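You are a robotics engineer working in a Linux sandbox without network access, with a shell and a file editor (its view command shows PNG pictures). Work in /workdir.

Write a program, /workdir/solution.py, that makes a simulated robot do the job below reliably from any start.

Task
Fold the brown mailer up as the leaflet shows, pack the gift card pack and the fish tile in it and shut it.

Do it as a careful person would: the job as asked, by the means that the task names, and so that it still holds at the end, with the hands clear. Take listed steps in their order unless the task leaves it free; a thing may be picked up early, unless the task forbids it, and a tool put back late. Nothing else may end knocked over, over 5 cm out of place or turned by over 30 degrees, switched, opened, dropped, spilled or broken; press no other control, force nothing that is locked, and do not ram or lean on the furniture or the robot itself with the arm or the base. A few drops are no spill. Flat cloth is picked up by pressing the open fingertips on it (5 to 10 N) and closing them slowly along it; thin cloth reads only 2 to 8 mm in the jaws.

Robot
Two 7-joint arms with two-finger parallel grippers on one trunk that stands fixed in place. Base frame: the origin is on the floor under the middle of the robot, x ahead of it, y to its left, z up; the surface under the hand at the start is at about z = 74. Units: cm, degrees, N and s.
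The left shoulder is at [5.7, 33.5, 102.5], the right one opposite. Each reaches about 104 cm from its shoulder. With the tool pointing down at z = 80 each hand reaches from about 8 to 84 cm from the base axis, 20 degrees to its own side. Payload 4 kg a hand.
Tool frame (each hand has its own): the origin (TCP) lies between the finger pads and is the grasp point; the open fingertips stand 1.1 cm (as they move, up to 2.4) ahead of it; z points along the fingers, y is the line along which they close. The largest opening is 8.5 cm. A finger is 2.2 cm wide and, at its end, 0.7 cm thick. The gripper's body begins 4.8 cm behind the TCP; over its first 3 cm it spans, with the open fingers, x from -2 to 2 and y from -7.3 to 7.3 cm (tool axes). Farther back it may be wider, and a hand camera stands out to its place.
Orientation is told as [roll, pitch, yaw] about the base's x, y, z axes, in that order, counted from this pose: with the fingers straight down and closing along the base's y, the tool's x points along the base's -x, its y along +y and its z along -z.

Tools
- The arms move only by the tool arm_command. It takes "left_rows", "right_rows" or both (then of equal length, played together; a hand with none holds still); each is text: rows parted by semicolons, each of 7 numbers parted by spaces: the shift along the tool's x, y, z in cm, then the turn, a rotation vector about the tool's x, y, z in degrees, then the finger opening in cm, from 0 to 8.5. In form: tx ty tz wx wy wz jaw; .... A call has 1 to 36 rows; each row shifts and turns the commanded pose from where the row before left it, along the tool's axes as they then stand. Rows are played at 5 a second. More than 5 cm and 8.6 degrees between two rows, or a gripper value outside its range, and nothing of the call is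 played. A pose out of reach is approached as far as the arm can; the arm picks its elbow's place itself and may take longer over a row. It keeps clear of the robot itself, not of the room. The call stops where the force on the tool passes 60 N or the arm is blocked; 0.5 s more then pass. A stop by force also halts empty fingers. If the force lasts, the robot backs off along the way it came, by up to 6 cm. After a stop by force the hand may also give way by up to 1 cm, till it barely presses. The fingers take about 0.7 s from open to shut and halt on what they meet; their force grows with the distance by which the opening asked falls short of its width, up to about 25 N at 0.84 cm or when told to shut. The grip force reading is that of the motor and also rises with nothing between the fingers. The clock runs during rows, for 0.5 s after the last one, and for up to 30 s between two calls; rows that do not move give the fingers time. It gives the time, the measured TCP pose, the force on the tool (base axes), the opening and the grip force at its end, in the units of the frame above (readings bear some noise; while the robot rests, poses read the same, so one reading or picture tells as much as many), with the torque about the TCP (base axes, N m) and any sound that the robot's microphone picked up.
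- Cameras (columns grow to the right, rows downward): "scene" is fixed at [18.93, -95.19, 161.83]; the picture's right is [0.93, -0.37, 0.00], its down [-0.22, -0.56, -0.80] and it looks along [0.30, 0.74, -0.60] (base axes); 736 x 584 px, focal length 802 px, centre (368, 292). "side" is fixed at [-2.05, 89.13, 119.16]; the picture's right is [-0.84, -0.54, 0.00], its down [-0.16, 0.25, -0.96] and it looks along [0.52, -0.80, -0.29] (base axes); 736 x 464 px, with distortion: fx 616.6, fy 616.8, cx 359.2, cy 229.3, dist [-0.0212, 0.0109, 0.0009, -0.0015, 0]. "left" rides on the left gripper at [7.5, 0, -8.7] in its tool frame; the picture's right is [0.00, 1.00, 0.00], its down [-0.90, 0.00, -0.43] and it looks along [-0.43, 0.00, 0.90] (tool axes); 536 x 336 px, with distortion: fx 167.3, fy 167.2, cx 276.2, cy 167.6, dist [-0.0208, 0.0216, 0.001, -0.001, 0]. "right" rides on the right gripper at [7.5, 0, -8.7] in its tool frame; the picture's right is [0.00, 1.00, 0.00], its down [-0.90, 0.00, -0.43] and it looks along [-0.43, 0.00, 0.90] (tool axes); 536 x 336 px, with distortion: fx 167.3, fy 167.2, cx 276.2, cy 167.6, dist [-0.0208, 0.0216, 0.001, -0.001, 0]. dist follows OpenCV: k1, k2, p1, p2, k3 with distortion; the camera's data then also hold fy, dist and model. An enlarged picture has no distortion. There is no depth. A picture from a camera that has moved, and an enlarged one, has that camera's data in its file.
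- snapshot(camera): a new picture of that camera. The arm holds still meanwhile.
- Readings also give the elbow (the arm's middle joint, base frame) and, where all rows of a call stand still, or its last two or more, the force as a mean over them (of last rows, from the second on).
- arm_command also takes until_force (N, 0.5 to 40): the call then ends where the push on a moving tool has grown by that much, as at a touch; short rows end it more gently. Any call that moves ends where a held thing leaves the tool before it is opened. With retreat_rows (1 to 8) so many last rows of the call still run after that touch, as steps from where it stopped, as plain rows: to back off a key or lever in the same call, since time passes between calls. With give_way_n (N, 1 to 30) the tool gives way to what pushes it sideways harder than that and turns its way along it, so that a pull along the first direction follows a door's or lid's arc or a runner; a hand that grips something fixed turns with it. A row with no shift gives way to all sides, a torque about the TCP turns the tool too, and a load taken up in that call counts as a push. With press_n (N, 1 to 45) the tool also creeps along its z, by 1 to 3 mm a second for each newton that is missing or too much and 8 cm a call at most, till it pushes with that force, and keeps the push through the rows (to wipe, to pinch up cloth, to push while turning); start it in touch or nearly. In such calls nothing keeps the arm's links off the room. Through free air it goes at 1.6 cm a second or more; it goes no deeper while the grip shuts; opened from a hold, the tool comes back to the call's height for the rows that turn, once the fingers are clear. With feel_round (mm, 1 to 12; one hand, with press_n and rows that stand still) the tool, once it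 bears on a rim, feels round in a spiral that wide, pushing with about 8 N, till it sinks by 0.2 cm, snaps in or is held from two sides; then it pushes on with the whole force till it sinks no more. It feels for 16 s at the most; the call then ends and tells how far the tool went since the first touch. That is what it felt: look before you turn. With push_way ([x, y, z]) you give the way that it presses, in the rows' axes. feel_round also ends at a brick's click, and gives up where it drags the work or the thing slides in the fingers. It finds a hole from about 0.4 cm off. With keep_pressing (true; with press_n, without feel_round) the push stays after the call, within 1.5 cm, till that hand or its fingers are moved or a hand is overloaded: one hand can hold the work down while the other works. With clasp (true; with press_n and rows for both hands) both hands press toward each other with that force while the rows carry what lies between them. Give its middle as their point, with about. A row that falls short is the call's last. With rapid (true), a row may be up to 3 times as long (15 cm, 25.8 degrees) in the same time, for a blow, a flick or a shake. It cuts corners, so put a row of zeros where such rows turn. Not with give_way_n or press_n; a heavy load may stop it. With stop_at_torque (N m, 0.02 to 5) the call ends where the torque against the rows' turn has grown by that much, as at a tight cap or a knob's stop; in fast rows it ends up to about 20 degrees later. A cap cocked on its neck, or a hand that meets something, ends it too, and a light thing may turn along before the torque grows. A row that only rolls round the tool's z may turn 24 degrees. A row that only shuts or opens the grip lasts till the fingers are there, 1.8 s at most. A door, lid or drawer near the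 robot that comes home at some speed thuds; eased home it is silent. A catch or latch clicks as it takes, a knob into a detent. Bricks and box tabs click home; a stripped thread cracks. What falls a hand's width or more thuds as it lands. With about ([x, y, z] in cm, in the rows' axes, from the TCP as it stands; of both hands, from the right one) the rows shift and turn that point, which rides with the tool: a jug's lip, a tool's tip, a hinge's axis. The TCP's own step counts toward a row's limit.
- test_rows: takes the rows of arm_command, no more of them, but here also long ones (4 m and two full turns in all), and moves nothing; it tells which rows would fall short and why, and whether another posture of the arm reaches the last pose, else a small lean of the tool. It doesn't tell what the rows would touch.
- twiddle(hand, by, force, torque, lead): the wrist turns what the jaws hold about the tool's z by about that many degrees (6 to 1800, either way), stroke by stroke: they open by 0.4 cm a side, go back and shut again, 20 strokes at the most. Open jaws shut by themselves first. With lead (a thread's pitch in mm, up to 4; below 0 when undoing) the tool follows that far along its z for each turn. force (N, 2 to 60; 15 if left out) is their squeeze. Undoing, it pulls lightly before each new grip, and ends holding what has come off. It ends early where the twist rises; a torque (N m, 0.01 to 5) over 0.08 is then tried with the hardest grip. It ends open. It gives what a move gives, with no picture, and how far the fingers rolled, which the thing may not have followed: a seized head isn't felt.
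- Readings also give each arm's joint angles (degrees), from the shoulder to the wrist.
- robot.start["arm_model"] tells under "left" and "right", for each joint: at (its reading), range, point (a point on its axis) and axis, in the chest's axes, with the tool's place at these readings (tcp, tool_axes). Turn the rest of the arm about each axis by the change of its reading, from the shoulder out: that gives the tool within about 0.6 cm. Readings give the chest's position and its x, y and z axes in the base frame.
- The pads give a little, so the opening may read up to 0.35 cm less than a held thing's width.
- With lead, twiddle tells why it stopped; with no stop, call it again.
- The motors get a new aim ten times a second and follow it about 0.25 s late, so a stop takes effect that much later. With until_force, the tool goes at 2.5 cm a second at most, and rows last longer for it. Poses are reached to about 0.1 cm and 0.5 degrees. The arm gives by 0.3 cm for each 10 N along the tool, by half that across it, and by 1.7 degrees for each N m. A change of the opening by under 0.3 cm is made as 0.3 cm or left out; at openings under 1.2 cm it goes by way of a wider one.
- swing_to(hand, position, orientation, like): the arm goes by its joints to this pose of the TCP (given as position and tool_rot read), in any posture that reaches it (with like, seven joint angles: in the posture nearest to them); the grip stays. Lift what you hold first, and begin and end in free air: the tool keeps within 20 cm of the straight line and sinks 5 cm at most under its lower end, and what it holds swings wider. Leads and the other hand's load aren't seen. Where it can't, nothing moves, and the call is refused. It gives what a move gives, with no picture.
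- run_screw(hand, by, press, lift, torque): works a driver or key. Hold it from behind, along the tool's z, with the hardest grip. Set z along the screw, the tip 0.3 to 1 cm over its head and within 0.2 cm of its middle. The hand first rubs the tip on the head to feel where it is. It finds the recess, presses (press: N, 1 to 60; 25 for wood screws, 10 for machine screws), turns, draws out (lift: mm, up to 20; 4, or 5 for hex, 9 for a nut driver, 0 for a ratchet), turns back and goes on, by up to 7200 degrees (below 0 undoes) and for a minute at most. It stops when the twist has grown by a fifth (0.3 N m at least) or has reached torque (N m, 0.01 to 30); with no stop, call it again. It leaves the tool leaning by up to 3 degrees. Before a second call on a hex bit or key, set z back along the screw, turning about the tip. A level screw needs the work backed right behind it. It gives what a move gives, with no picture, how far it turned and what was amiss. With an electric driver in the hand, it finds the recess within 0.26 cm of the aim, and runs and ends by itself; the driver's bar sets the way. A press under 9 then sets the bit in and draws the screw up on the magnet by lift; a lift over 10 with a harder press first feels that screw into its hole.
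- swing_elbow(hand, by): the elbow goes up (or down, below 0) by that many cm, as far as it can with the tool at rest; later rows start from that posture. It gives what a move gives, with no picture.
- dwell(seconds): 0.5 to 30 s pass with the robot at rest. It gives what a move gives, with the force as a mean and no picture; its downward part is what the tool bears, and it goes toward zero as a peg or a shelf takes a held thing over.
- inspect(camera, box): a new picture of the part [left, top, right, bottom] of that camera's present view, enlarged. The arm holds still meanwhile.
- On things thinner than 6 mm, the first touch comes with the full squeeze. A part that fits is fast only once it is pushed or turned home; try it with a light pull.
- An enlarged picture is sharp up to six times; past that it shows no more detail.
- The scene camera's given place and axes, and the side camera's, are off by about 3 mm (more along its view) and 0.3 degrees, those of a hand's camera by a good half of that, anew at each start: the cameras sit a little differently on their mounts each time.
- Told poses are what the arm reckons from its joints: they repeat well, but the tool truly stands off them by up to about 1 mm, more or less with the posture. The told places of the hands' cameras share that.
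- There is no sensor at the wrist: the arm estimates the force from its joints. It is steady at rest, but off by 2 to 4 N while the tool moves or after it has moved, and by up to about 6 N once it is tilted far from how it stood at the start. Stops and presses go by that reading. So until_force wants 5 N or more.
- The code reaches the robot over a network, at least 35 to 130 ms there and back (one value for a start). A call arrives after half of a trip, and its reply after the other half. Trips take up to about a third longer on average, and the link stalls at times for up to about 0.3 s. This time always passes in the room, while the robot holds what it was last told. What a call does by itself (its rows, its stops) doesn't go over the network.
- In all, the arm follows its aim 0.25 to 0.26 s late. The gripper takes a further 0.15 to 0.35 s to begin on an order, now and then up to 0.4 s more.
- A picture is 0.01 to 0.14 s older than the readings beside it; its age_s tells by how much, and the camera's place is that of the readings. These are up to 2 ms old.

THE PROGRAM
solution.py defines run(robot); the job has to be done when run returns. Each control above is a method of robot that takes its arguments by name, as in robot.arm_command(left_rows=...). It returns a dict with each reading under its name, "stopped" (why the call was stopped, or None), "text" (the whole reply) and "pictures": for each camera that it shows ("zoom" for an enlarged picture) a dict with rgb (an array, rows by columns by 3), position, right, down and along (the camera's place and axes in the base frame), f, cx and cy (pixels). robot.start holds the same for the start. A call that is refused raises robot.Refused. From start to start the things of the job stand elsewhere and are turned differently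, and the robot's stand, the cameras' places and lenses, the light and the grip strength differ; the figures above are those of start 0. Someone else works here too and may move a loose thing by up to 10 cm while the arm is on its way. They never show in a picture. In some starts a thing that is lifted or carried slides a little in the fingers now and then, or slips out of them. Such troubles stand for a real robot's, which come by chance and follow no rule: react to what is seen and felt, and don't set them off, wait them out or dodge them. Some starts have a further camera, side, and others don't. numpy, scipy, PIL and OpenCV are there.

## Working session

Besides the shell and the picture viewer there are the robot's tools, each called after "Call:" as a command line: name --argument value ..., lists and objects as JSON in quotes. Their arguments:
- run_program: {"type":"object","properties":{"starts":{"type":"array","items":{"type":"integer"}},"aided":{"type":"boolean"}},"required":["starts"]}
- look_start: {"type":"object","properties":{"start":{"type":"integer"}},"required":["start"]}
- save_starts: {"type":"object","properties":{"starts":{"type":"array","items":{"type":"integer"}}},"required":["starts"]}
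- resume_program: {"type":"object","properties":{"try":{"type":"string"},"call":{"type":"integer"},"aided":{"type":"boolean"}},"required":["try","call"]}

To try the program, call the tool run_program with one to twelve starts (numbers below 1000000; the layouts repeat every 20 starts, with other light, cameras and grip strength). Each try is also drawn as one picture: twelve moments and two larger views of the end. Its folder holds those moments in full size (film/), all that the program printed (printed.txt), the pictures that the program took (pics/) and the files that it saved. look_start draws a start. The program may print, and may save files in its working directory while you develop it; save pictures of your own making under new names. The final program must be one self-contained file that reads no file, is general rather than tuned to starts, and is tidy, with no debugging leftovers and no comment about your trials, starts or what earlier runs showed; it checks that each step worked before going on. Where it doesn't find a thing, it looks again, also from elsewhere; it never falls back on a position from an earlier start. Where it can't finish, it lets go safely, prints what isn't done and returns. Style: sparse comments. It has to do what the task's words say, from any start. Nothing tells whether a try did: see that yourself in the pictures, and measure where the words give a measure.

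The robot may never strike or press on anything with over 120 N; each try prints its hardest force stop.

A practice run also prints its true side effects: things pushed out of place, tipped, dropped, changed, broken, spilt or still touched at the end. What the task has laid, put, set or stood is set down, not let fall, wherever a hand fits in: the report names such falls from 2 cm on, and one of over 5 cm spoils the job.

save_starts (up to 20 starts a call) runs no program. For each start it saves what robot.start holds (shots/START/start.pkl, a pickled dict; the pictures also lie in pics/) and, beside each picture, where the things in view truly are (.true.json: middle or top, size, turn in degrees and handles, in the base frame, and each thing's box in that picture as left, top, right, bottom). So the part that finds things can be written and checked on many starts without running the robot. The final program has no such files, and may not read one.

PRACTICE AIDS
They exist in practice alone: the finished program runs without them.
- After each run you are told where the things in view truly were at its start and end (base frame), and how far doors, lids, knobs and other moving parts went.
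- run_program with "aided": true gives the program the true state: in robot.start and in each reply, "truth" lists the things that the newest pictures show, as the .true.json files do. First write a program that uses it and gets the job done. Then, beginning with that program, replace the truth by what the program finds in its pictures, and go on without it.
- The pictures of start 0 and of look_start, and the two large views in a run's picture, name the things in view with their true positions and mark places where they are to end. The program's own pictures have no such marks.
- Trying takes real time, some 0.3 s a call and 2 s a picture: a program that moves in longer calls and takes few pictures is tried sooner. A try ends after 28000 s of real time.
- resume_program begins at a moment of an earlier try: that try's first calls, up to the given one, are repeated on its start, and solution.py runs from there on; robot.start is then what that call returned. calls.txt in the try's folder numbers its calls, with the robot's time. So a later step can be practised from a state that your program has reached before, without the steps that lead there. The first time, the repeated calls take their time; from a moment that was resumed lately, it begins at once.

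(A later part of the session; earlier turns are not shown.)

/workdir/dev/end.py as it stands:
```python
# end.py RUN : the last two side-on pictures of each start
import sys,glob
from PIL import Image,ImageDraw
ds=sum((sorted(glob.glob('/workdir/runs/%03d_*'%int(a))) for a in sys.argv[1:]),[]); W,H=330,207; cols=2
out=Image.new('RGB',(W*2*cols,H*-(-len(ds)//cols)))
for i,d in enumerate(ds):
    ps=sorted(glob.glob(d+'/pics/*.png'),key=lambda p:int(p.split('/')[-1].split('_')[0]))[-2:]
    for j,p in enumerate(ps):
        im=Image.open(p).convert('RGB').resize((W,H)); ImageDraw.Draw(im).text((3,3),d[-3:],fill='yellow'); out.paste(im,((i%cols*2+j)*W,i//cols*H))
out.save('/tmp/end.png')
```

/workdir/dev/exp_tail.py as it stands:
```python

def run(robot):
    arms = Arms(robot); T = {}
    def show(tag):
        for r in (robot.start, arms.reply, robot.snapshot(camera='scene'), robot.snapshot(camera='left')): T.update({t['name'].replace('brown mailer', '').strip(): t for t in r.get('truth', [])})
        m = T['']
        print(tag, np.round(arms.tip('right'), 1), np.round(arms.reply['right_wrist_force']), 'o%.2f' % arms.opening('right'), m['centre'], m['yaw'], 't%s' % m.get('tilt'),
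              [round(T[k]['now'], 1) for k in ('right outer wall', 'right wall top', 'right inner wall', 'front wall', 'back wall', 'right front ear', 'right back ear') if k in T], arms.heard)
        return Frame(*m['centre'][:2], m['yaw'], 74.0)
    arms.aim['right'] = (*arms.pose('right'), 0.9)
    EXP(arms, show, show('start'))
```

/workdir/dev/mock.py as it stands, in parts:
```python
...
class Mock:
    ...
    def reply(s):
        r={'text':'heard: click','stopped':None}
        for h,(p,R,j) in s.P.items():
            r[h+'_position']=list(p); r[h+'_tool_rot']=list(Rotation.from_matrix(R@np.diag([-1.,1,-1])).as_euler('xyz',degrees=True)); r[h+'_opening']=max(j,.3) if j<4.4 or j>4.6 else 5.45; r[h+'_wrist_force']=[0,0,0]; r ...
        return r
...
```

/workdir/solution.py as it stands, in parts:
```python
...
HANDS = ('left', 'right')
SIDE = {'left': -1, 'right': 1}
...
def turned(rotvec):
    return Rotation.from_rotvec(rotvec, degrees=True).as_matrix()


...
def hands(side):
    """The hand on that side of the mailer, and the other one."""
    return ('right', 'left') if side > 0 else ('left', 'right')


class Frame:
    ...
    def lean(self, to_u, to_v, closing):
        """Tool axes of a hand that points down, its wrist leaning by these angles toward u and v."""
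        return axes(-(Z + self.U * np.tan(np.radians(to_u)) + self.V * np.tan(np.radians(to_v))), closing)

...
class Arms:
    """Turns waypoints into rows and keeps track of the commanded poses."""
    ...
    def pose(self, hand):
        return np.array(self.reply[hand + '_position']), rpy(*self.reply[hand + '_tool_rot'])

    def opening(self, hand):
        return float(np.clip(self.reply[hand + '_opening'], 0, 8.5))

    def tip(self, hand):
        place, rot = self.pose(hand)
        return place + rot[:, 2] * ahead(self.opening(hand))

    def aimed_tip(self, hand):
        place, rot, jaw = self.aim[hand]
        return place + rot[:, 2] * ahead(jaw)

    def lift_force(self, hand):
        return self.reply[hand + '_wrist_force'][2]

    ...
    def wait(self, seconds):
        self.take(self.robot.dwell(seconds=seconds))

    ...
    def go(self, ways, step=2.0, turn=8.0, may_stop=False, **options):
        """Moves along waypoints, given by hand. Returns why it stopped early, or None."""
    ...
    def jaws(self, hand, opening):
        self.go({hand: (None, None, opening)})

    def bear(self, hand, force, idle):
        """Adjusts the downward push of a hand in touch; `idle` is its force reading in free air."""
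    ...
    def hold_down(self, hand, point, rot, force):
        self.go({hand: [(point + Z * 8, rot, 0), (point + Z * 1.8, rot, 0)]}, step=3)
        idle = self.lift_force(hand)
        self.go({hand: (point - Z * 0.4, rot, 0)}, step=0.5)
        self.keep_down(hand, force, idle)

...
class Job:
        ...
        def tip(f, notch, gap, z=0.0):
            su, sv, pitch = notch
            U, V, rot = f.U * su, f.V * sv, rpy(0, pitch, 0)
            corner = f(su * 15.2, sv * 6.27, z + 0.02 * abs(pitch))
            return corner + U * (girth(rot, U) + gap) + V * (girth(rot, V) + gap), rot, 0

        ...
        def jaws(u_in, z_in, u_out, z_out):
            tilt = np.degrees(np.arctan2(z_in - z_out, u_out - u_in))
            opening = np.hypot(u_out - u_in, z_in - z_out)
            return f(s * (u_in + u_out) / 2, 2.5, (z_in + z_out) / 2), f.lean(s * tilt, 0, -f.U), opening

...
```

```bash
cd /workdir; sed -n 420,545p src/c_job.py; ls runs | tail -20
```

```text
        def behind(lean, side=10):
            return f.lean(side, lean, V)

        def flap(angle, r=2.0, jaw=0):
            (c, s), tilt = cs(angle), max(90, angle + 5)
            return f(0, 6.15 + 18.05 * c + r * cs(tilt)[0], 0.15 + 18.05 * s + r * cs(tilt)[1]), behind(90 - tilt, 0), jaw

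        def wall(angle):
            c, s = cs(angle)
            return f(0, 6.15 + 4.6 * c, 0.15 + 4.6 * s), behind(48), 0

        self.go({'right': [(f(12, 16, 18), behind(0, 0), 4.5), (f(0, 27, 8), behind(5, 0), 4.5)],
                 'left': [(f(-6, 8, 18), on_lid, 0), (f(0, 14, 8), on_lid, 0)]}, step=3)
        self.confirm()
        arms.hold_down('left', f(0, 14, 0), on_lid, 34)
        self.turn_up('right', f(0, 24.2, 0), V, 5.4, V)
        self.go({'left': [(f(0, 14, 5), on_lid, 0), (f(0, 6, 12), on_base, 0), (f(0, -0.3, 12), on_base, 0)]})
        arms.hold_down('left', f(0, -0.3, 0), on_base, 34)
        self.go({'right': [flap(angle) for angle in range(5, 96, 5)]})
        arms.attempt({'right': [flap(100), flap(105)]})
        arms.wait(3)
        self.go({'right': [flap(angle) for angle in range(95, 62, -5)]})
        self.go({'right': [flap(65, 2, 3), flap(65, 7.5, 3)]})
        round_the_lid = [(22, 25, 0, 10), (24, 20, 10, 20), (23, 9, 20, 25), (19, 7, 30, 25), (15, 6, 38, 20),
                         (11, 4.5, 46, 12), (9, 4, 48, 10)]
        self.go({'right': [(f(0, v, z), behind(lean, side), 0) for v, z, lean, side in round_the_lid]})
        aim = 140
        self.go({'right': [wall(angle) for angle in np.linspace(70, aim, 13)]})
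        for _ in range(5):
            _, v, z = f.local(arms.tip('right'))
            lack = 145 - np.degrees(np.arctan2(z - 0.15, v - 6.15)) - 3.3
            if lack < 1.5:
                break
            aim += min(8, lack * 1.3)
            self.go({'right': wall(aim)}, step=0.3)
        arms.wait(5)
        self.go({'right': [wall(angle) for angle in np.linspace(aim, 75, 9)]})
        self.box.state.update({'back': 80, 'lid': -25, 'tuck': 22, ('back ear', -1): -13, ('back ear', 1): -13})
        self.go({'right': [(f(0, 11, 3), behind(48), 0), (f(24, 11, 3.5), behind(48), 0)]})
        self.go({'left': [(f(0, -0.3, 14), on_base, 0), (f(-22, -2, 22), DOWN, 0)],
                 'right': [(f(26, 8, 12), behind(20), 0), (f(26, 2, 22), DOWN, 0)]}, step=3)

    def by_front_wall(self, hand, goal, aside):
        """Pinches the front wall, leaning aside, takes the mailer to the goal and keeps hold. Returns the way off it."""
        f, s = self.box.frame(), SIDE[hand]

        def grip(f, r, jaw, angle=90):
            c, n = cs(angle)
            return f(s * aside * (0.21 + r * 0.018), -6.15 - r * c, 0.15 + r * n), f.lean(s * aside, 0, f.V * s), jaw

        self.go({hand: [grip(f, 16, 3, 87), grip(f, 9, 3, 87)]}, step=3)
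        self.confirm()
        self.go({hand: [grip(f, 2.4, 3, 87), grip(f, 2.4, 0.7)]})
        self.arms.pinch(hand)
        self.go({hand: [grip(f.toward(goal, share), 2.4, 0) for share in np.linspace(0, 1, 6)]}, step=1.5)
        self.box.put(goal)
        return [grip(goal, 2.4, 3), grip(goal, 14, 3), (goal(s * 22, -6, 20), None, 0)]

    def bring_to(self, goal):
        hand, other = hands(wrist_range('right', self.box.frame()(0, -6.15, 2)) - 31)
        y = -SIDE[other] * (max(-SIDE[other] * goal.y, -SIDE[other] * self.box['y']) + 28)
        self.go({other: (vec(44, y, self.z + 28), rpy(0, 0, -SIDE[other] * 30), 0)}, step=4)
        self.go({hand: self.by_front_wall(hand, goal, 0)})

    def fold_ears(self, s):
        hand, other = hands(s)
        f = self.box.frame()
        self.go({hand: (f(s * 22, -4, 16), f.lean(s * 35, 0, f.V * s), 0)}, step=3)
        way_off = self.by_front_wall(other, f, 20)
        for e, ear, hinge, lean in ((-1, 'front ear', 6.26, 8), (1, 'back ear', 6.7, -12)):
            rot = f.lean(s * 35, lean, f.V * s + f.U * (0.2 + 0.2 * e))

            def at(angle, r=4.2):
                c, n = cs(angle)
                return f(s * (9.5 + r * c + 0.8 * n), e * (hinge - r * n + 0.8 * c), 3.2), rot, 0

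            self.go({hand: [(f(s * 20, e * 10.7, 4.2), rot, 0), at(-35, 6.5), *map(at, np.linspace(-35, 145, 20))]})
            self.arms.wait(5)
            self.go({hand: [*map(at, np.linspace(145, 60, 5)), (f(s * 20, e * 2, 4.2), rot, 0)]})
            self.box.state[ear, s] = 85
        self.go({hand: (f(s * 22, -4, 18), rot, 0), other: way_off})

    def fold_side(self, s):
        """Takes up the side where it stands: flat, half raised, or rolled but not yet locked."""
        arms, f, outer = self.arms, self.box.frame(), self.box['outer', s]
        hand, other = hands(s)
        holder, level = f.lean(-s * 15, 0, f.V * s - f.U), f.lean(0, 0, -f.U)
        self.go({other: [(f(-s * 12, -2, 18), holder, 0), (f(-s * 4, 0, 10), holder, 0)],
                 hand: [(f(s * 22, -2, 16), level, 4), (f(s * 22, 0, 8 if outer < 25 else 16), level, 4)]}, step=3)
        self.confirm()
        arms.hold_down(other, f(-s * 4, 0, 0), holder, 36 if outer < 25 else 26)
        if outer < 25:
            self.raise_side(s)
        if not self.locked and outer < 75:
            self.right_back_wall(other)
        if outer < 75:
            self.roll_side(s)
        else:
            self.go({hand: [(f(s * 9.4, 2.5, 10), level, 3), (f(s * 9.4, 2.5, 2.6), level, 3)]})
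        self.press_ridge(s)
        self.go({hand: [(f(s * 9.4, -2, 10), None, None), (f(s * 18, -2, 18), level, 0)]})
        if arms.opening(other) > 0.12:
            arms.jaws(other, 3)
        self.go({other: [(arms.tip(other) + Z * 9, None, None), (f(-s * 20, -2, 18), None, 0)]})

    def raise_side(self, s):
        """Turns the inner wall up and draws the outer wall up after it."""
        f, hand = self.box.frame(), hands(s)[0]
        self.turn_up(hand, f(s * 16.62, 0, 0), s * f.U, 5.83, -f.U, jaw=4, depth=2.4)
        self.arms.ease(26)
        arc = map(cs, np.linspace(10, 91, 16))
        self.go({hand: [(f(s * (9.83 + 6.79 * c), 0, 1.65 + 6.79 * n), None, 0) for c, n in arc]})
        self.arms.wait(3)
        self.box.state.update({('outer', s): 47, ('inner', s): 25})
        self.go({hand: [(None, None, 3), (f(s * 11, 0, 15.5), None, 3), (f(s * 25, 0, 17), f.lean(s * 20, 0, -f.U), 3)]})

    def right_back_wall(self, hand):
        """Holds the back wall upright by one ear; leaning either way, it would jam the side that is rolled in."""
        arms, f, s = self.arms, self.box.frame(), SIDE[hand]
        level = f.lean(0, 0, -f.U)
        self.go({hand: [(arms.tip(hand) + Z * 8.5, None, 0), (f(s * 10, 2, 9), level, 4.5),
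                        (f(s * 10, 2.3, 2.8), level, 4.5), (f(s * 9.5, 2.3, 2.8), level, 0.7)]}, step=1.5)
        idle = arms.lift_force(hand)
        arms.pinch(hand)
        self.go({hand: (f(s * 9.5, 1.9, 1.7), f.lean(0, -10, -f.U), 0)}, step=0.3)
        arms.bear(hand, 15, idle)
083_start209
083_start210
083_start211
083_start212
084_start209
085_start209
086_start213
086_start214
086_start215
086_start216
086_start217
086_start218
086_start219
087_start219
088_start300
088_start305
088_start306
088_start309
088_start319
089_start300
```

```bash
cd /workdir; python3 dev/end.py 088_start305 088_start306 088_start309 088_start319; cat runs/088_start300/printed.txt; sed -n 160,215p runs/088_start300/calls.txt | cut -c1-220; ls runs/089_start300 runs/089_start300/*
```

```text
Stopped: the mailer is not to be seen. Not done: the right side, the left side, the right wing, the left wing, the tuck flap, packing the gift card pack, packing the fish tile, lowering the lid, shutting the lid.
160 354.7 s arm_command
161 356.5 s arm_command
162 357.5 s arm_command
163 358.3 s arm_command
164 359.8 s dwell
165 360.8 s arm_command
166 362.4 s dwell
167 363.7 s arm_command
168 364.7 s arm_command
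169 366.2 s dwell
170 367.2 s arm_command
171 368.0 s arm_command
172 369.5 s dwell
173 370.5 s arm_command
174 371.2 s arm_command
175 372.8 s dwell
176 373.6 s arm_command
177 375.2 s dwell
178 376.1 s arm_command
179 377.1 s arm_command
180 377.9 s arm_command
181 379.4 s dwell
182 380.4 s arm_command
183 381.4 s arm_command
184 382.1 s arm_command
185 383.7 s dwell
186 386.3 s dwell
187 388.8 s dwell
188 389.8 s arm_command
189 391.0 s arm_command
190 394.5 s arm_command
191 395.3 s arm_command
192 398.3 s arm_command
193 399.8 s arm_command
194 399.9 s inspect
195 400.0 s inspect
196 401.7 s arm_command
197 402.4 s arm_command
198 402.5 s inspect
199 402.6 s inspect
200 405.2 s arm_command
201 405.3 s inspect
202 405.3 s inspect
203 408.6 s arm_command
204 408.7 s inspect
205 408.8 s inspect
206 411.0 s arm_command
207 412.3 s arm_command
208 413.4 s arm_command
209 414.6 s arm_command
210 416.0 s arm_command
211 417.9 s arm_command
212 420.2 s arm_command
213 422.6 s arm_command
runs/089_start300/calls.txt
runs/089_start300/film.png
runs/089_start300/printed.txt
runs/089_start300/solution.py

runs/089_start300:
calls.txt
film
film.png
pics
printed.txt
solution.py

runs/089_start300/film:
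00_0s.png
01_27s.png
02_50s.png
03_81s.png
04_111s.png
05_139s.png
06_172s.png
07_222s.png
08_285s.png
09_360s.png
10_392s.png
11_398s.png

runs/089_start300/pics:
226_scene.json
226_scene.png
227_left.json
227_left.png
229_scene.json
229_scene.png
230_left.json
230_left.png
232_scene.json
232_scene.png
233_left.json
233_left.png
235_scene.json
235_scene.png
236_left.json
236_left.png
238_scene.json
238_scene.png
239_left.json
239_left.png
241_scene.json
241_scene.png
242_left.json
242_left.pngTraceback (most recent call last):
  File "/workdir/dev/end.py", line 4, in <module>
    ds=sum((sorted(glob.glob('/workdir/runs/%03d_*'%int(a))) for a in sys.argv[1:]),[]); W,H=330,207; cols=2
  File "/workdir/dev/end.py", line 4, in <genexpr>
    ds=sum((sorted(glob.glob('/workdir/runs/%03d_*'%int(a))) for a in sys.argv[1:]),[]); W,H=330,207; cols=2
                                                    ~~~^^^
ValueError: invalid literal for int() with base 10: '088_start305'
```

View /tmp/end.png

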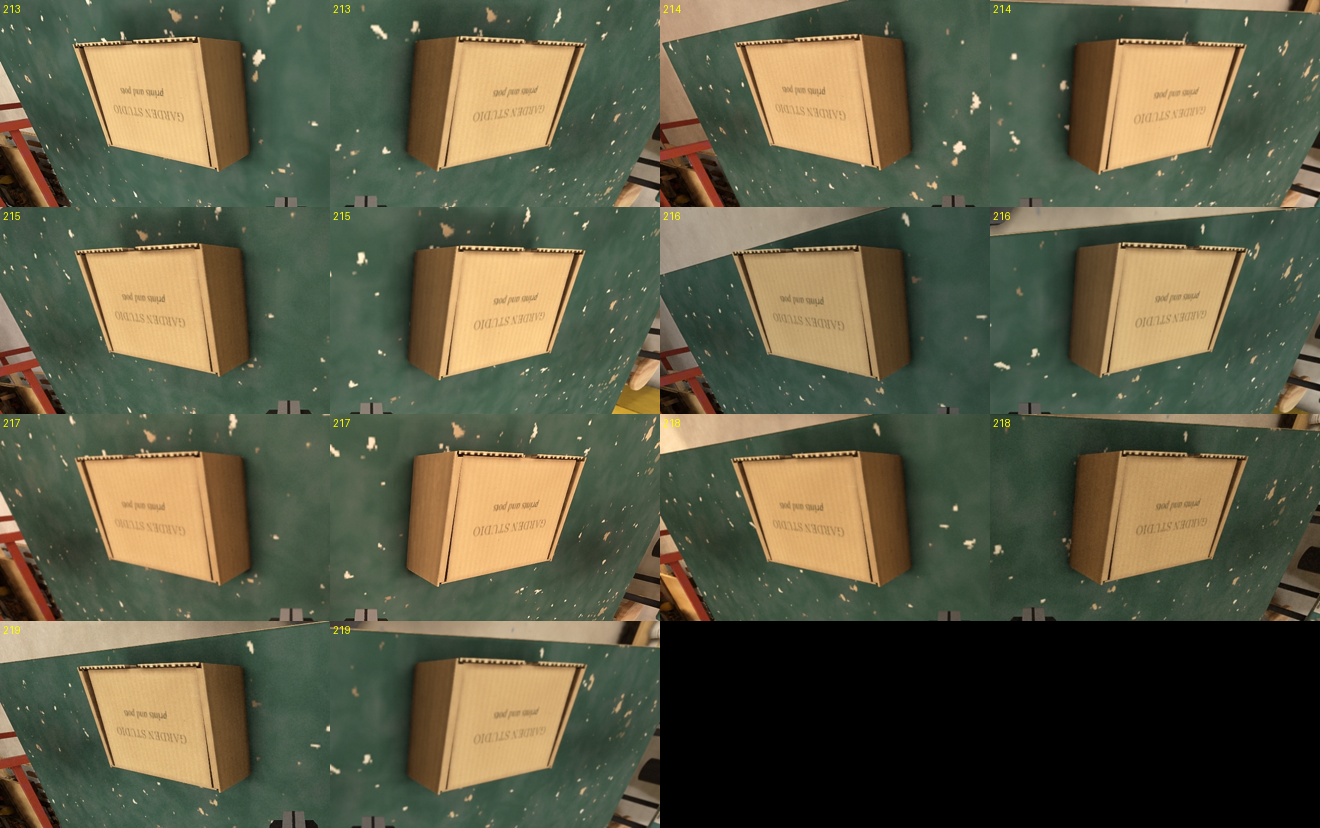

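```bash
cd /workdir; python3 dev/end.py 88; cat runs/089_start300/printed.txt; diff runs/089_start300/solution.py solution.py | head -60
```

```text
start [46.9 -9.1 75.6] [ 1.  1. -1.] o0.99 [44.1, 0.3, 74.6] -88.0 t1 [90.0, 69.2, 110.8, 83.2, 89.6, 89.6] 
open [46.9 -9.1 75.7] [ 2.  2. -1.] o2.55 [44.3, -0.2, 74.2] -90.0 t0 [89.2, 57.6, 106.9, 83.1, 89.4, 89.4] 
lift [45.3 -9.  78.5] [1. 2. 1.] o2.61 [43.0, -0.5, 76.2] -92.0 t7 [89.0, 55.8, 105.8, 83.1, 89.4, 89.4] 
lift [43.9 -9.1 81.2] [-1. -1. -1.] o2.61 [41.9, -0.8, 77.7] -94.0 t13 [88.9, 54.8, 105.9, 83.1, 89.4, 89.4] 
lift [42.5 -9.2 83.8] [ 5.  6. -7.] o2.79 [40.7, -1.3, 79.3] -96.0 t18 [88.6, 52.5, 105.1, 83.1, 89.3, 89.2] 
away [ 42.7 -17.8  92.1] [ 1. -1. -2.] o0.00 [41.4, -1.4, 76.4] -93.0 t12 [90.0, 37.8, 70.9, 84.1, 78.7, 89.6, 89.6] 
1374d1373
< 
1376,1390c1375,1386
<     arms = Arms(robot); T = {}
<     def show(tag):
<         for r in (robot.start, arms.reply, robot.snapshot(camera='scene'), robot.snapshot(camera='left')): T.update({t['name'].replace('brown mailer', '').strip(): t for t in r.get('truth', [])})
<         m = T['']
<         print(tag, np.round(arms.tip('right'), 1), np.round(arms.reply['right_wrist_force']), 'o%.2f' % arms.opening('right'), m['centre'], m['yaw'], 't%s' % m.get('tilt'),
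<               [round(T[k]['now'], 1) for k in ('right outer wall', 'right wall top', 'right inner wall', 'front wall', 'back wall', 'right front ear', 'right back ear') if k in T], arms.heard)
<         return Frame(*m['centre'][:2], m['yaw'], 74.0)
<     arms.aim['right'] = (*arms.pose('right'), 0.9)
<     EXP(arms, show, show('start'))
< def EXP(arms, show, f):
<     arms.jaws('right', 2.5); show('open')
<     a, b = arms.tip('right'), f(9.4, -2, 10)
<     for t in (0.33, 0.66, 1):
<         arms.go({'right': (a + (b - a) * t, None, None)}); show('lift')
<     arms.go({'right': (f(18, -2, 18), f.lean(0, 0, -f.U), 0)}); show('away')
---
>     job = Job(robot)
>     left = ['looking the table over', 'all that follows']
>     try:
>         job.start()
>         steps = list(job.steps())
>         for i, (what, step) in enumerate(steps):
>             left = [name for name, _ in steps[i:]]
>             step(what)
>         print('The mailer is folded, packed and shut.')
>     except (Trouble, Unfinished, robot.Refused) as reason:
>         job.withdraw()
>         print('Stopped: %s. Not done: %s.' % (reason, ', '.join(left)))
```

View /tmp/end.png

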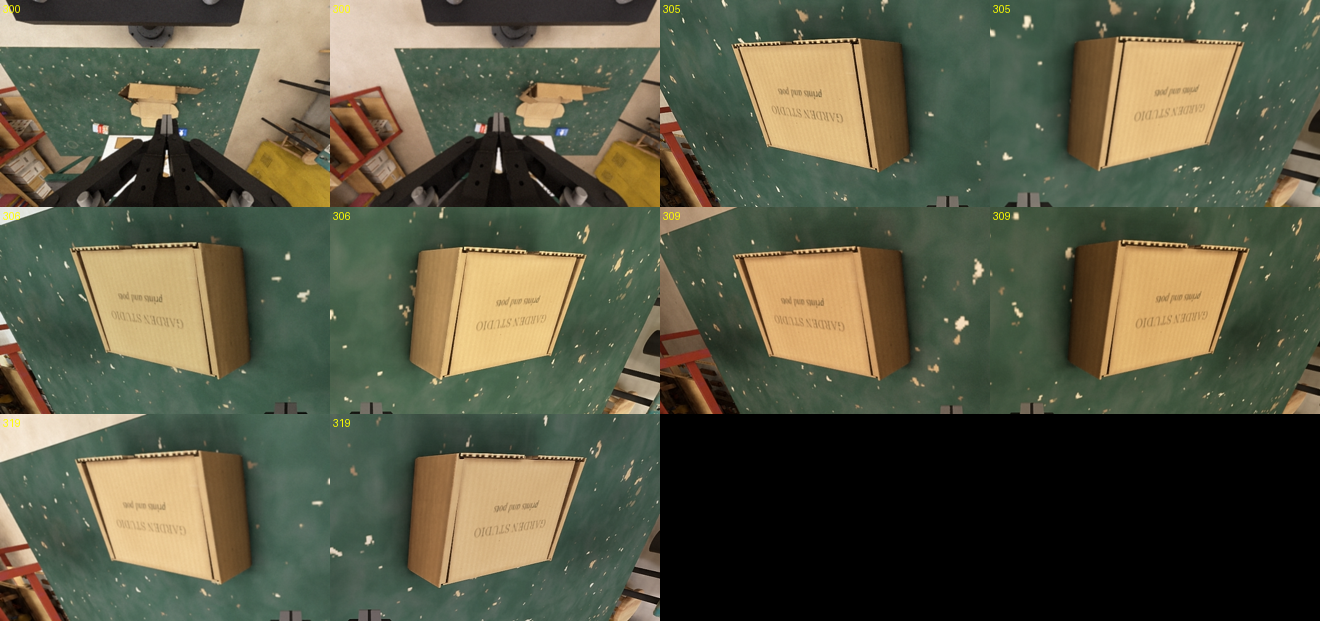

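```bash
cd /workdir; cat src/[a-c]_*.py dev/exp_tail.py > solution.py; cat >> solution.py <<'EOF'

def EXP(arms, show, f):
    s, hand, other = 1, 'right', 'left'
    holder, level = f.lean(-s * 15, 0, f.V * s - f.U), f.lean(0, 0, -f.U)
    arms.jaws('right', 2.5); show('open')
    arms.go({other: (arms.tip(other) + Z * 9, None, None)}); show('other up')
    arms.hold_down(other, f(-s * 4, 0, 0), holder, 26); show('held')
    a, b = arms.tip('right'), f(9.4, -2, 10)
    for t in (0.5, 1):
        arms.go({'right': (a + (b - a) * t, None, None)}); show('lift')
    arms.go({'right': (f(18, -2, 18), level, 0)}); show('away')
    arms.go({other: [(arms.tip(other) + Z * 9, None, None), (f(-s * 20, -2, 18), None, 0)]}); show('free')
    arms.wait(5); show('later')
EOF
```

```text
(no output)
```

Call:
resume_program --try "088_start300" --call 188 --aided true

```text
start 300: the program ran to its end; ended at 414 s after 28 calls; force stops 0; side effects: none; picture: runs/090_start300/film.png
truly, at the start (base frame, cm): brown mailer middle [49.1, -5.5, 74.1], turned -32.0 degrees; gift card pack middle [70.9, -26.1, 74.8], turned 165.0 degrees; brown mailer inside top [49.4, -5.2, 74.3], turned -32.0 degrees; fish tile middle [73.5, 25.4, 74.8], turned 180.0 degrees; brown mailer right front ear middle [54.7, -19.7, 74.1], turned to -0.0 degrees (shut 90.0, open 0.0); brown mailer front wall middle [44.3, -13.3, 74.1], turned to 0.0 degrees (shut 90.0, open 0.0); brown mailer left lid wing middle [49.6, 15.8, 74.1], turned to 0.0 degrees (shut 90.0, open 0.0); brown mailer right outer wall middle [60.1, -12.4, 74.1], turned to 0.0 degrees (shut 90.0, open 0.0); brown mailer right wall top middle [63.0, -14.1, 74.1], turned to 0.0 degrees (shut 90.0,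 open 0.0); brown mailer lid middle [58.8, 10.0, 74.1], turned to -0.0 degrees (shut 90.0, open 0.0); brown mailer left back ear middle [43.6, 8.6, 74.1], turned to 0.0 degrees (shut 90.0, open 0.0); brown mailer tuck flap middle [63.4, 17.3, 74.1], turned to -0.0 degrees (shut 90.0, open 0.0); brown mailer right inner wall middle [65.8, -15.9, 74.1], turned to 0.0 degrees (shut 90.0, open 0.0); brown mailer back wall middle [54.0, 2.3, 74.1], turned to -0.0 degrees (shut 90.0, open 0.0); brown mailer left front ear middle [34.0, -6.8, 74.1], turned to -0.0 degrees (shut 90.0, open 0.0); brown mailer right back ear middle [64.3, -4.3, 74.1], turned to 0.0 degrees (shut 90.0, open 0.0)
truly, at the end (base frame, cm): brown mailer middle [44.4, -0.3, 74.1], turned -91.0 degrees; gift card pack middle [70.9, -26.1, 74.8], turned 165.0 degrees; brown mailer inside top [44.8, -0.3, 74.3], turned -91.0 degrees; fish tile middle [73.5, 25.4, 74.8], turned 180.0 degrees; brown mailer right inner wall middle [44.2, -11.0, 80.5], turned to 70.9 degrees (shut 90.0, open 0.0); brown mailer right wall top middle [44.1, -13.9, 79.3], turned to 40.2 degrees (shut 90.0, open 0.0); brown mailer right lid wing middle [54.3, -11.4, 85.4], turned to 0.3 degrees (shut 90.0, open 0.0); brown mailer right outer wall middle [44.2, -12.0, 76.6], turned to 51.7 degrees (shut 90.0, open 0.0); brown mailer right front ear middle [40.5, -9.9, 77.3], turned to 87.1 degrees (shut 90.0, open 0.0); brown mailer left lid wing middle [54.7, 10.5, 85.4], turned to 0.4 degrees (shut 90.0, open 0.0); brown mailer right back ear middle [48.0, -10.3, 77.4], turned to 81.4 degrees (shut 90.0, open 0.0); brown mailer left inner wall middle [44.7, 19.3, 74.2], turned to -0.0 degrees (shut 90.0, open 0.0); brown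 mailer left front ear middle [40.8, 9.4, 77.3], turned to 86.6 degrees (shut 90.0, open 0.0); brown mailer left wall top middle [44.6, 16.0, 74.2], turned to 0.0 degrees (shut 90.0, open 0.0); brown mailer left back ear middle [48.3, 9.5, 77.4], turned to 82.1 degrees (shut 90.0, open 0.0); brown mailer left outer wall middle [44.6, 12.6, 74.2], turned to 0.3 degrees (shut 90.0, open 0.0)
truly, parts that move: brown mailer right front ear turns from 90 (shut) to 0 (open) degrees: -0 at the start, -0 to 89.6 on the way, 87.1 at the end; brown mailer front wall turns from 90 (shut) to 0 (open) degrees: 0 at the start, 0 to 84.2 on the way, 84.2 at the end; brown mailer left lid wing turns from 90 (shut) to 0 (open) degrees: 0 at the start, 0 to 0.4 on the way, 0.4 at the end; brown mailer right outer wall turns from 90 (shut) to 0 (open) degrees: 0 at the start, 0 to 90 on the way, 51.7 at the end; brown mailer right wall top turns from 90 (shut) to 0 (open) degrees: 0 at the start, 0 to 69.2 on the way, 40.2 at the end; brown mailer lid turns from 90 (shut) to 0 (open) degrees: -0 at the start, -25 to -0 on the way, -25 at the end; brown mailer left back ear turns from 90 (shut) to 0 (open) degrees: 0 at the start, 0 to 82.2 on the way, 82.1 at the end; brown mailer tuck flap turns from 90 (shut) to 0 (open) degrees: -0 at the start, -0 to -0 on the way, -0 at the end
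start [46.9 -9.1 75.6] [ 1.  1. -1.] o0.99 [44.1, 0.3, 74.6] -88.0 t1 [90.0, 69.2, 110.8, 83.2, 89.6, 89.6] 
open [46.9 -9.1 75.7] [ 2.  2. -1.] o2.55 [44.3, -0.2, 74.2] -90.0 t0 [89.2, 57.6, 106.9, 83.1, 89.4, 89.4] 
other up [46.9 -9.1 75.7] [ 2.  2. -1.] o2.55 [44.3, -0.2, 74.2] -90.0 t0 [89.2, 57.5, 106.9, 84.2, 83.1, 89.4, 89.4] 
held [46.9 -9.1 75.7] [ 2.  3. -1.] o2.55 [44.4, -0.3, 74.1] -91.0 t0 [89.1, 57.0, 106.8, 84.2, 83.0, 89.4, 89.4] 
lift [44.7 -9.2 80. ] [ 1.  1. -2.] o2.55 [44.4, -0.3, 74.1] -91.0 t0 [87.8, 43.7, 84.3, 84.2, 82.8, 89.2, 89.2] 
lift [42.4 -9.2 84.1] [0. 1. 0.] o2.55 [44.4, -0.3, 74.1] -91.0 t0 [51.7, 40.2, 70.9, 84.2, 82.8, 87.1, 81.4] 
away [ 42.7 -17.8  92.1] [ 1.  1. -2.] o0.00 [44.4, -0.3, 74.1] -91.0 t0 [90.0, 69.2, 70.9, 84.2, 82.8, 87.1, 81.4] 
free [ 42.7 -17.8  92.1] [ 1.  1. -2.] o0.00 [44.4, -0.3, 74.1] -91.0 t0 [51.7, 40.2, 70.9, 84.2, 83.2, 87.1, 81.4] 
later [ 42.7 -17.8  92.1] [ 1.  1. -2.] o0.00 [44.4, -0.3, 74.1] -91.0 t0 [51.7, 40.2, 70.9, 84.2, 83.2, 87.1, 81.4]
```

```bash
cd /workdir; cat src/[a-c]_*.py dev/exp_tail.py > solution.py; cat >> solution.py <<'EOF'

def EXP(arms, show, f):
    s, hand, other = 1, 'right', 'left'
    idle = arms.lift_force(hand)
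    arms.heard = ''
    arms.bear(hand, 25, idle); show('25')
    p, r = arms.aimed_tip(hand), arms.aim[hand][1]
    moves = [('yaw+', p, turned(Z * 4) @ r), ('yaw-', p, turned(Z * -4) @ r), ('0', p, r),
             ('roll out', p, turned(f.V * 5) @ r), ('roll in', p, turned(f.V * -5) @ r), ('0', p, r),
             ('u+', p + f.U * 0.4, r), ('u-', p - f.U * 0.4, r), ('0', p, r),
             ('v+', p + f.V * 0.5, r), ('v-', p - f.V * 0.5, r), ('0', p, r)]
    for name, a, b in moves:
        arms.go({hand: (a, b, None)}, step=0.2, turn=2, may_stop=True); arms.wait(0.5); show(name)
        if 'click' in arms.heard: return
    arms.go({hand: (None, None, 0)}, may_stop=True); show('pinch')
    arms.bear(hand, 40, idle); show('40')
EOF
```

```text
(no output)
```

Call:
resume_program --try "088_start300" --call 188 --aided true

```text
start 300: the program ran to its end; ended at 397 s after 14 calls; force stops 0; side effects: mailer right side is still touched; mailer right roll is still touched; mailer right inner is still touched; picture: runs/091_start300/film.png
truly, at the start (base frame, cm): brown mailer middle [49.1, -5.5, 74.1], turned -32.0 degrees; gift card pack middle [70.9, -26.1, 74.8], turned 165.0 degrees; brown mailer inside top [49.4, -5.2, 74.3], turned -32.0 degrees; fish tile middle [73.5, 25.4, 74.8], turned 180.0 degrees; brown mailer right front ear middle [54.7, -19.7, 74.1], turned to -0.0 degrees (shut 90.0, open 0.0); brown mailer front wall middle [44.3, -13.3, 74.1], turned to 0.0 degrees (shut 90.0, open 0.0); brown mailer left lid wing middle [49.6, 15.8, 74.1], turned to 0.0 degrees (shut 90.0, open 0.0); brown mailer right outer wall middle [60.1, -12.4, 74.1], turned to 0.0 degrees (shut 90.0, open 0.0); brown mailer right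 wall top middle [63.0, -14.1, 74.1], turned to 0.0 degrees (shut 90.0, open 0.0); brown mailer lid middle [58.8, 10.0, 74.1], turned to -0.0 degrees (shut 90.0, open 0.0); brown mailer left back ear middle [43.6, 8.6, 74.1], turned to 0.0 degrees (shut 90.0, open 0.0); brown mailer tuck flap middle [63.4, 17.3, 74.1], turned to -0.0 degrees (shut 90.0, open 0.0); brown mailer right inner wall middle [65.8, -15.9, 74.1], turned to 0.0 degrees (shut 90.0, open 0.0); brown mailer back wall middle [54.0, 2.3, 74.1], turned to -0.0 degrees (shut 90.0, open 0.0); brown mailer left front ear middle [34.0, -6.8, 74.1], turned to -0.0 degrees (shut 90.0, open 0.0); brown mailer right back ear middle [64.3, -4.3, 74.1], turned to 0.0 degrees (shut 90.0, open 0.0)
truly, at the end (base frame, cm): brown mailer middle [44.3, 0.5, 74.1], turned -90.0 degrees; gift card pack middle [70.9, -26.1, 74.8], turned 165.0 degrees; brown mailer inside top [44.7, 0.5, 74.3], turned -90.0 degrees; fish tile middle [73.5, 25.4, 74.8], turned 180.0 degrees; brown mailer right outer wall middle [44.4, -9.3, 77.2], turned to 90.4 degrees (shut 90.0, open 0.0); brown mailer right inner wall middle [44.3, -8.7, 77.3], turned to 99.7 degrees (shut 90.0, open 0.0); brown mailer right back ear middle [47.9, -9.0, 77.2], turned to 90.0 degrees (shut 90.0, open 0.0); brown mailer left back ear middle [47.8, 10.4, 77.2], turned to 82.2 degrees (shut 90.0, open 0.0); brown mailer right wall top middle [44.3, -9.0, 80.3], turned to 80.7 degrees (shut 90.0, open 0.0); brown mailer right front ear middle [40.8, -9.0, 77.2], turned to 90.0 degrees (shut 90.0, open 0.0); brown mailer left front ear middle [40.7, 10.1, 77.2], turned to 86.6 degrees (shut 90.0, open 0.0); brown mailer left outer wall middle [44.2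, 13.4, 74.2], turned to 0.3 degrees (shut 90.0, open 0.0); brown mailer left wall top middle [44.1, 16.8, 74.2], turned to -0.0 degrees (shut 90.0, open 0.0); brown mailer back wall middle [50.6, 0.5, 77.2], turned to 87.3 degrees (shut 90.0, open 0.0); brown mailer left lid wing middle [53.4, 11.5, 85.7], turned to 0.4 degrees (shut 90.0, open 0.0); brown mailer left inner wall middle [44.1, 20.1, 74.2], turned to -0.0 degrees (shut 90.0, open 0.0)
truly, parts that move: brown mailer right front ear turns from 90 (shut) to 0 (open) degrees: -0 at the start, -0 to 90 on the way, 90 at the end; brown mailer front wall turns from 90 (shut) to 0 (open) degrees: 0 at the start, 0 to 0 on the way, 0 at the end; brown mailer left lid wing turns from 90 (shut) to 0 (open) degrees: 0 at the start, 0 to 0.4 on the way, 0.4 at the end; brown mailer right outer wall turns from 90 (shut) to 0 (open) degrees: 0 at the start, 0 to 90.4 on the way, 90.4 at the end; brown mailer right wall top turns from 90 (shut) to 0 (open) degrees: 0 at the start, 0 to 80.7 on the way, 80.7 at the end; brown mailer lid turns from 90 (shut) to 0 (open) degrees: -0 at the start, -0 to -0 on the way, -0 at the end; brown mailer left back ear turns from 90 (shut) to 0 (open) degrees: 0 at the start, 0 to 82.2 on the way, 82.2 at the end; brown mailer tuck flap turns from 90 (shut) to 0 (open) degrees: -0 at the start, -0 to -0 on the way, -0 at the end
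start [46.9 -9.1 75.6] [ 1.  1. -1.] o0.99 [44.1, 0.3, 74.6] -88.0 t1 [90.0, 69.2, 110.8, 83.2, 89.6, 89.6] 
25 [47.  -9.1 75.2] [-1. -1. 21.] o0.99 [44.0, 0.3, 74.2] -88.0 t0 [90.0, 72.5, 107.6, 83.3, 89.6, 89.6] 
yaw+ [47.  -8.8 75.2] [ 1.  2. 17.] o1.05 [43.6, 0.5, 74.5] -86.0 t2 [89.6, 80.1, 100.2, 83.8, 89.5, 89.5] 
yaw- [47.  -9.  75.1] [-1. -2. 17.] o1.11 [44.3, 0.5, 74.1] -90.0 t0 [90.4, 80.7, 99.7, 87.3, 90.0, 90.0] click, click
```

```bash
cd /workdir; cp /tmp/final_v3.py solution.py; cat > dev/jams.py <<'EOF'
import glob,sys,re
for d in sorted(sum((glob.glob('/workdir/runs/%03d_*'%int(a)) for a in sys.argv[1:]),[])):
    L=[l.split() for l in open(d+'/calls.txt')]
    L=[(int(l[0]),float(l[1]),l[3]) for l in L if len(l)>=4 and l[0].isdigit()]
    dw=[(L[i][0], round(L[i][1]-L[i-1][1],1)) for i in range(1,len(L)) if L[i][2]=='dwell']
    groups=[];cur=[]
    for n,t in dw:
        if t<2.0:
            if cur and n-cur[-1]>7: groups.append(cur);cur=[]
            cur.append(n)
    if cur: groups.append(cur)
    print(d.split('/')[-1], len(L), [(g[0],len(g)) for g in groups])
EOF
python3 dev/jams.py 80 81 82 83 86 88; sed -n 148,162p runs/088_start300/calls.txt
```

```text
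080_start117 465 [(162, 4), (215, 3)]
081_start120 397 [(165, 3), (219, 8), (264, 1)]
081_start125 423 [(177, 8), (227, 2), (274, 2)]
081_start130 365 [(174, 5), (232, 2)]
081_start135 387 [(192, 3), (252, 1)]
082_start200 385 [(170, 2), (221, 1)]
082_start201 376 [(185, 3), (239, 2)]
082_start202 385 [(177, 5), (242, 1)]
082_start203 385 [(186, 3), (251, 1)]
082_start204 361 [(177, 3), (230, 1)]
083_start205 399 [(211, 3), (265, 2)]
083_start206 479 [(194, 8), (256, 2), (305, 5)]
083_start207 397 [(210, 2), (259, 2)]
083_start208 366 [(177, 3), (227, 2)]
083_start209 419 [(221, 6), (277, 2)]
083_start210 372 [(179, 3), (235, 2)]
083_start211 370 [(179, 2), (227, 1)]
083_start212 365 [(180, 2), (229, 2)]
086_start213 415 [(210, 2), (258, 8)]
086_start214 385 [(196, 3), (251, 1)]
086_start215 386 [(200, 1), (249, 1)]
086_start216 366 [(177, 3), (229, 2)]
086_start217 421 [(164, 8), (216, 1), (275, 1)]
086_start218 368 [(178, 3), (231, 2)]
086_start219 469 [(182, 8), (245, 8), (328, 3)]
088_start300 213 [(164, 8)]
088_start305 449 [(176, 2), (232, 8), (280, 1)]
088_start306 459 [(195, 6), (257, 8), (303, 2), (315, 1)]
088_start309 482 [(201, 8), (264, 2), (274, 4), (330, 5), (350, 1)]
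088_start319 378 [(178, 3), (235, 2)]
148 329.8 s arm_command
149 331.8 s arm_command
150 333.1 s arm_command
151 333.9 s arm_command
152 334.6 s arm_command
153 337.6 s arm_command
154 341.1 s arm_command
155 342.9 s arm_command
156 347.8 s arm_command
157 349.6 s arm_command
158 352.0 s arm_command
159 353.2 s arm_command
160 354.7 s arm_command
161 356.5 s arm_command
162 357.5 s arm_command
```

```bash
cd /workdir; cat > dev/jams2.py <<'EOF'
import sys
for a in sys.argv[1:]:
    d,n=a.split(':'); n=int(n)
    L=[l.split() for l in open('/workdir/runs/'+d+'/calls.txt')]
    L=[(int(l[0]),float(l[1]),l[3]) for l in L if len(l)>=4 and l[0].isdigit()]
    print(d,' '.join('%d%s%.1f'%(L[i][0],L[i][2][0],L[i][1]-L[i-1][1]) for i in range(1,len(L)) if n+14<=L[i][0]<=n+38))
EOF
python3 dev/jams2.py 081_start120:219 081_start125:177 083_start206:194 086_start213:258 086_start217:164 086_start219:182 086_start219:245 088_start305:232 088_start306:257 088_start309:201
cat > dev/exp_tail2.py <<'EOF'

def run(robot):
    arms = Arms(robot); T = {}
    hand = min(HANDS, key=lambda h: abs(arms.opening(h) - 1.0))
    s = SIDE[hand]; other = hands(s)[1]
    def show(tag):
        for r in (robot.start, arms.reply, robot.snapshot(camera='scene'), robot.snapshot(camera=other)): T.update({t['name'].replace('brown mailer', '').strip(): t for t in r.get('truth', [])})
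        m = T['']
        print(tag, np.round(arms.tip(hand)[2], 1), np.round(arms.reply[hand + '_wrist_force']), 'o%.2f' % arms.opening(hand), m['yaw'], 't%s' % m.get('tilt'),
              [round(T[k]['now']) for k in (hand + ' outer wall', hand + ' wall top', hand + ' inner wall', 'back wall') if k in T], arms.heard)
        return Frame(*m['centre'][:2], m['yaw'], 74.0)
    arms.aim[hand] = (*arms.pose(hand), 0.9)
    EXP(arms, show, show(hand), hand, s)
EOF
cat src/[a-c]_*.py dev/exp_tail2.py > solution.py; cat >> solution.py <<'EOF'

def EXP(arms, show, f, hand, s):
    idle = arms.lift_force(hand)
    arms.heard = ''
    r = arms.aim[hand][1]
    for yaw, force in ((4, 25), (6, 32)):
        arms.bear(hand, force, idle); show('F%d' % force)
        for a in (s * yaw, -s * yaw, 0):
            arms.go({hand: (None, turned(Z * a) @ r, None)}, step=0.2, turn=2, may_stop=True); arms.wait(0.5); show('y%+d' % a)
        if 'click' in arms.heard: break
    arms.bear(hand, 42, idle); arms.wait(2); show('42')
    if 'click' in arms.heard:
        arms.go({hand: (None, None, 2.5)}, may_stop=True); arms.wait(2); show('open')
EOF
```

```text
081_start120 233a1.1 234d1.6 235a1.1 236a0.9 237d1.6 238d4.6 239a1.7 240a1.1 241a0.8 242a1.2 243a3.4 244a4.5 245a2.0 246i0.1 247i0.1 248a3.1 249i0.1 250i0.1 251a1.4 252a1.7 253a0.8 254a2.8 255a2.8 256a1.8 257a5.0
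081_start125 191a1.0 192a0.9 193d1.6 194a1.0 195a0.7 196d1.6 197d4.6 198a1.4 199a1.0 200a4.3 201a0.8 202a2.9 203a1.4 204i0.0 205i0.1 206a3.3 207i0.0 208i0.1 209a1.4 210a1.6 211a0.7 212a5.1 213a1.3 214a1.4 215a0.7
083_start206 208a1.0 209a1.0 210d1.6 211a1.0 212a0.8 213d1.6 214d4.6 215a1.7 216a0.8 217a3.5 218a0.8 219a3.0 220a1.4 221i0.1 222i0.1 223a1.8 224a4.0 225i0.0 226i0.2 227a2.1 228a1.2 229a1.7 230a5.5 231a3.0 232i0.2
086_start213 272a1.0 273a1.0 274d1.6 275a1.0 276a1.0 277d1.6 278a1.5 279a1.0 280a0.8 281a1.0 282a1.1 283a1.1 284a0.8 285a1.0 286a1.0 287d4.6 288a1.0 289a1.6 290a3.3 291a3.7 292a2.7 293i0.1 294i0.2 295a4.4 296i0.1
086_start217 178a1.0 179a0.9 180d1.6 181a1.0 182a0.7 183d1.6 184a0.9 185d4.7 186a1.0 187a1.1 188a3.4 189a0.8 190a2.9 191a1.4 192i0.1 193i0.0 194a3.2 195i0.2 196i0.1 197a1.4 198a1.6 199a0.7 200a5.1 201a1.1 202a1.4
086_start219 196a1.0 197a1.0 198d1.6 199a1.0 200a1.0 201d1.7 202a0.8 203d4.6 204a1.0 205a1.6 206a3.5 207a0.8 208a3.0 209a1.4 210i0.2 211i0.1 212a2.0 213a3.8 214i0.1 215i0.2 216a2.1 217a1.2 218a1.9 219a5.3 220a3.1
086_start219 259a0.8 260d1.6 261a1.7 262a1.0 263a1.5 264a1.0 265a1.4 266d1.7 267a1.0 268a1.4 269a1.0 270a1.3 271a1.0 272d1.7 273a0.8 274d1.6 275a1.5 276a1.1 277a1.2 278a1.0 279a1.4 280d1.6 281a1.0 282a1.2 283a1.1
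088_start305 246a1.0 247a0.8 248d1.6 249a1.0 250a1.0 251d1.6 252d2.7 253d2.6 254a1.7 255a1.1 256a0.8 257a1.4 258a3.2 259a3.8 260a2.7 261i0.1 262i0.2 263a3.9 264i0.1 265i0.1 266a1.4 267a1.7 268a0.8 269a2.8 270a2.8
088_start306 271a0.9 272d1.5 273a1.0 274a0.7 275d1.6 276d2.5 277d2.6 278a0.9 279a1.7 280a3.4 281a3.7 282a1.8 283i0.0 284i0.1 285a3.7 286i0.1 287i0.0 288a1.4 289a1.5 290a0.8 291a2.7 292a2.8 293a1.7 294a5.0 295a1.1
088_start309 215a1.0 216a0.9 217d1.6 218a0.9 219a0.7 220d1.6 221d2.5 222d2.6 223a0.9 224a1.2 225a3.6 226a0.8 227a3.1 228a1.5 229i0.0 230i0.1 231a1.9 232a3.9 233i0.0 234i0.1 235a2.0 236a1.2 237a1.7 238a5.5 239a2.9
```

Call:
resume_program --try "088_start309" --call 223 --aided true

```text
start 309: the program ran to its end; ended at 477 s after 43 calls; force stops 0; side effects: mailer left back ear is still touched; mailer right roll is still touched; picture: runs/092_start309/film.png
truly, at the start (base frame, cm): brown mailer middle [42.8, 16.9, 74.1], turned -94.0 degrees; gift card pack middle [66.1, -18.3, 74.8], turned 42.0 degrees; brown mailer inside top [43.2, 16.9, 74.3], turned -94.0 degrees; fish tile middle [57.7, 33.7, 74.8], turned -36.0 degrees; brown mailer right inner wall middle [41.4, -2.6, 74.1], turned to 0.0 degrees (shut 90.0, open 0.0); brown mailer right wall top middle [41.7, 0.7, 74.1], turned to 0.0 degrees (shut 90.0, open 0.0); brown mailer right outer wall middle [41.9, 4.1, 74.1], turned to 0.0 degrees (shut 90.0, open 0.0); brown mailer right back ear middle [51.0, 4.1, 74.1], turned to 0.0 degrees (shut 90.0, open 0.0); brown mailer left inner wall middle [44.2, 36.5, 74.1], turned to 0.0 degrees (shut 90.0, open 0.0); brown mailer right front ear middle [32.9, 5.4, 74.1], turned to -0.0 degrees (shut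 90.0, open 0.0); brown mailer left wall top middle [44.0, 33.2, 74.1], turned to 0.0 degrees (shut 90.0, open 0.0); brown mailer right lid wing middle [60.4, 4.7, 74.1], turned to 0.0 degrees (shut 90.0, open 0.0); brown mailer left back ear middle [52.7, 28.5, 74.1], turned to 0.0 degrees (shut 90.0, open 0.0); brown mailer left outer wall middle [43.7, 29.8, 74.1], turned to 0.0 degrees (shut 90.0, open 0.0); brown mailer back wall middle [52.0, 16.3, 74.1], turned to -0.0 degrees (shut 90.0, open 0.0); brown mailer left lid wing middle [61.9, 26.5, 74.1], turned to 0.0 degrees (shut 90.0, open 0.0)
truly, at the end (base frame, cm): brown mailer middle [44.1, 0.7, 74.1], turned -89.0 degrees; gift card pack middle [69.0, -24.1, 74.8], turned 60.0 degrees; brown mailer inside top [44.5, 0.7, 74.3], turned -89.0 degrees; fish tile middle [62.5, 39.5, 74.8], turned -60.0 degrees; brown mailer right inner wall middle [44.3, -8.5, 77.2], turned to 88.5 degrees (shut 90.0, open 0.0); brown mailer right outer wall middle [44.3, -9.1, 77.2], turned to 90.4 degrees (shut 90.0, open 0.0); brown mailer right back ear middle [47.6, -8.8, 77.0], turned to 90.0 degrees (shut 90.0, open 0.0); brown mailer left back ear middle [47.3, 10.4, 77.0], turned to 86.5 degrees (shut 90.0, open 0.0); brown mailer right wall top middle [44.3, -8.8, 80.2], turned to 91.9 degrees (shut 90.0, open 0.0); brown mailer right front ear middle [40.7, -8.9, 77.2], turned to 90.0 degrees (shut 90.0, open 0.0); brown mailer left front ear middle [40.4, 10.2, 77.2], turned to 87.0 degrees (shut 90.0, open 0.0); brown mailer left outer wall middle [43.9, 13.6, 74.2], turned to 0.0 degrees (shut 90.0, open 0.0); brown mailer left wall top middle [43.8, 16.9, 74.2], turned to 0.1 degrees (shut 90.0, open 0.0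); brown mailer back wall middle [50.2, 0.8, 77.2], turned to 90.9 degrees (shut 90.0, open 0.0); brown mailer front wall middle [37.8, 0.6, 77.2], turned to 87.9 degrees (shut 90.0, open 0.0); brown mailer left lid wing middle [52.4, 11.8, 85.8], turned to 0.3 degrees (shut 90.0, open 0.0)
truly, parts that move: brown mailer right inner wall turns from 90 (shut) to 0 (open) degrees: 0 at the start, 0 to 128.6 on the way, 88.5 at the end; brown mailer right wall top turns from 90 (shut) to 0 (open) degrees: 0 at the start, -3 to 91.9 on the way, 91.9 at the end; brown mailer right outer wall turns from 90 (shut) to 0 (open) degrees: 0 at the start, -0.1 to 90.9 on the way, 90.4 at the end; brown mailer right back ear turns from 90 (shut) to 0 (open) degrees: 0 at the start, -40.2 to 145.6 on the way, 90 at the end; brown mailer left inner wall turns from 90 (shut) to 0 (open) degrees: 0 at the start, -0.1 to 0 on the way, -0.1 at the end; brown mailer right front ear turns from 90 (shut) to 0 (open) degrees: -0 at the start, -18.5 to 146.8 on the way, 90 at the end; brown mailer left wall top turns from 90 (shut) to 0 (open) degrees: 0 at the start, 0 to 0.1 on the way, 0.1 at the end; brown mailer right lid wing turns from 90 (shut) to 0 (open) degrees: 0 at the start, 0 to 0.3 on the way, 0.3 at the end
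right 75.7 [-2. -2. -1.] o1.08 -88.0 t2 [90, 69, 110, 91] 
F25 75.2 [-4. -3. 22.] o1.04 -88.0 t0 [90, 69, 110, 91] 
y+4 75.2 [-4. -0. 20.] o1.04 -86.0 t1 [90, 69, 110, 91] 
y-4 75.2 [-1. -3. 18.] o1.04 -90.0 t0 [90, 70, 110, 91] 
y+0 75.2 [-3. -1. 18.] o1.04 -89.0 t1 [90, 70, 109, 91] 
F32 75.2 [-5. -2. 30.] o1.04 -89.0 t1 [90, 70, 108, 91] 
y+6 75.2 [-4.  0.  3.] o1.00 -85.0 t0 [90, 69, 110, 91] 
y-6 75.3 [-4. -2.  6.] o1.00 -93.0 t0 [90, 68, 112, 91] 
y+0 75.3 [-3.  0.  6.] o1.00 -90.0 t1 [90, 68, 111, 91] 
42 75.0 [-10.  -5.  40.] o1.04 -90.0 t1 [90, 90, 90, 91] click, click
open 75.0 [-8. -3. 35.] o2.48 -89.0 t0 [90, 92, 88, 91] click, click
```

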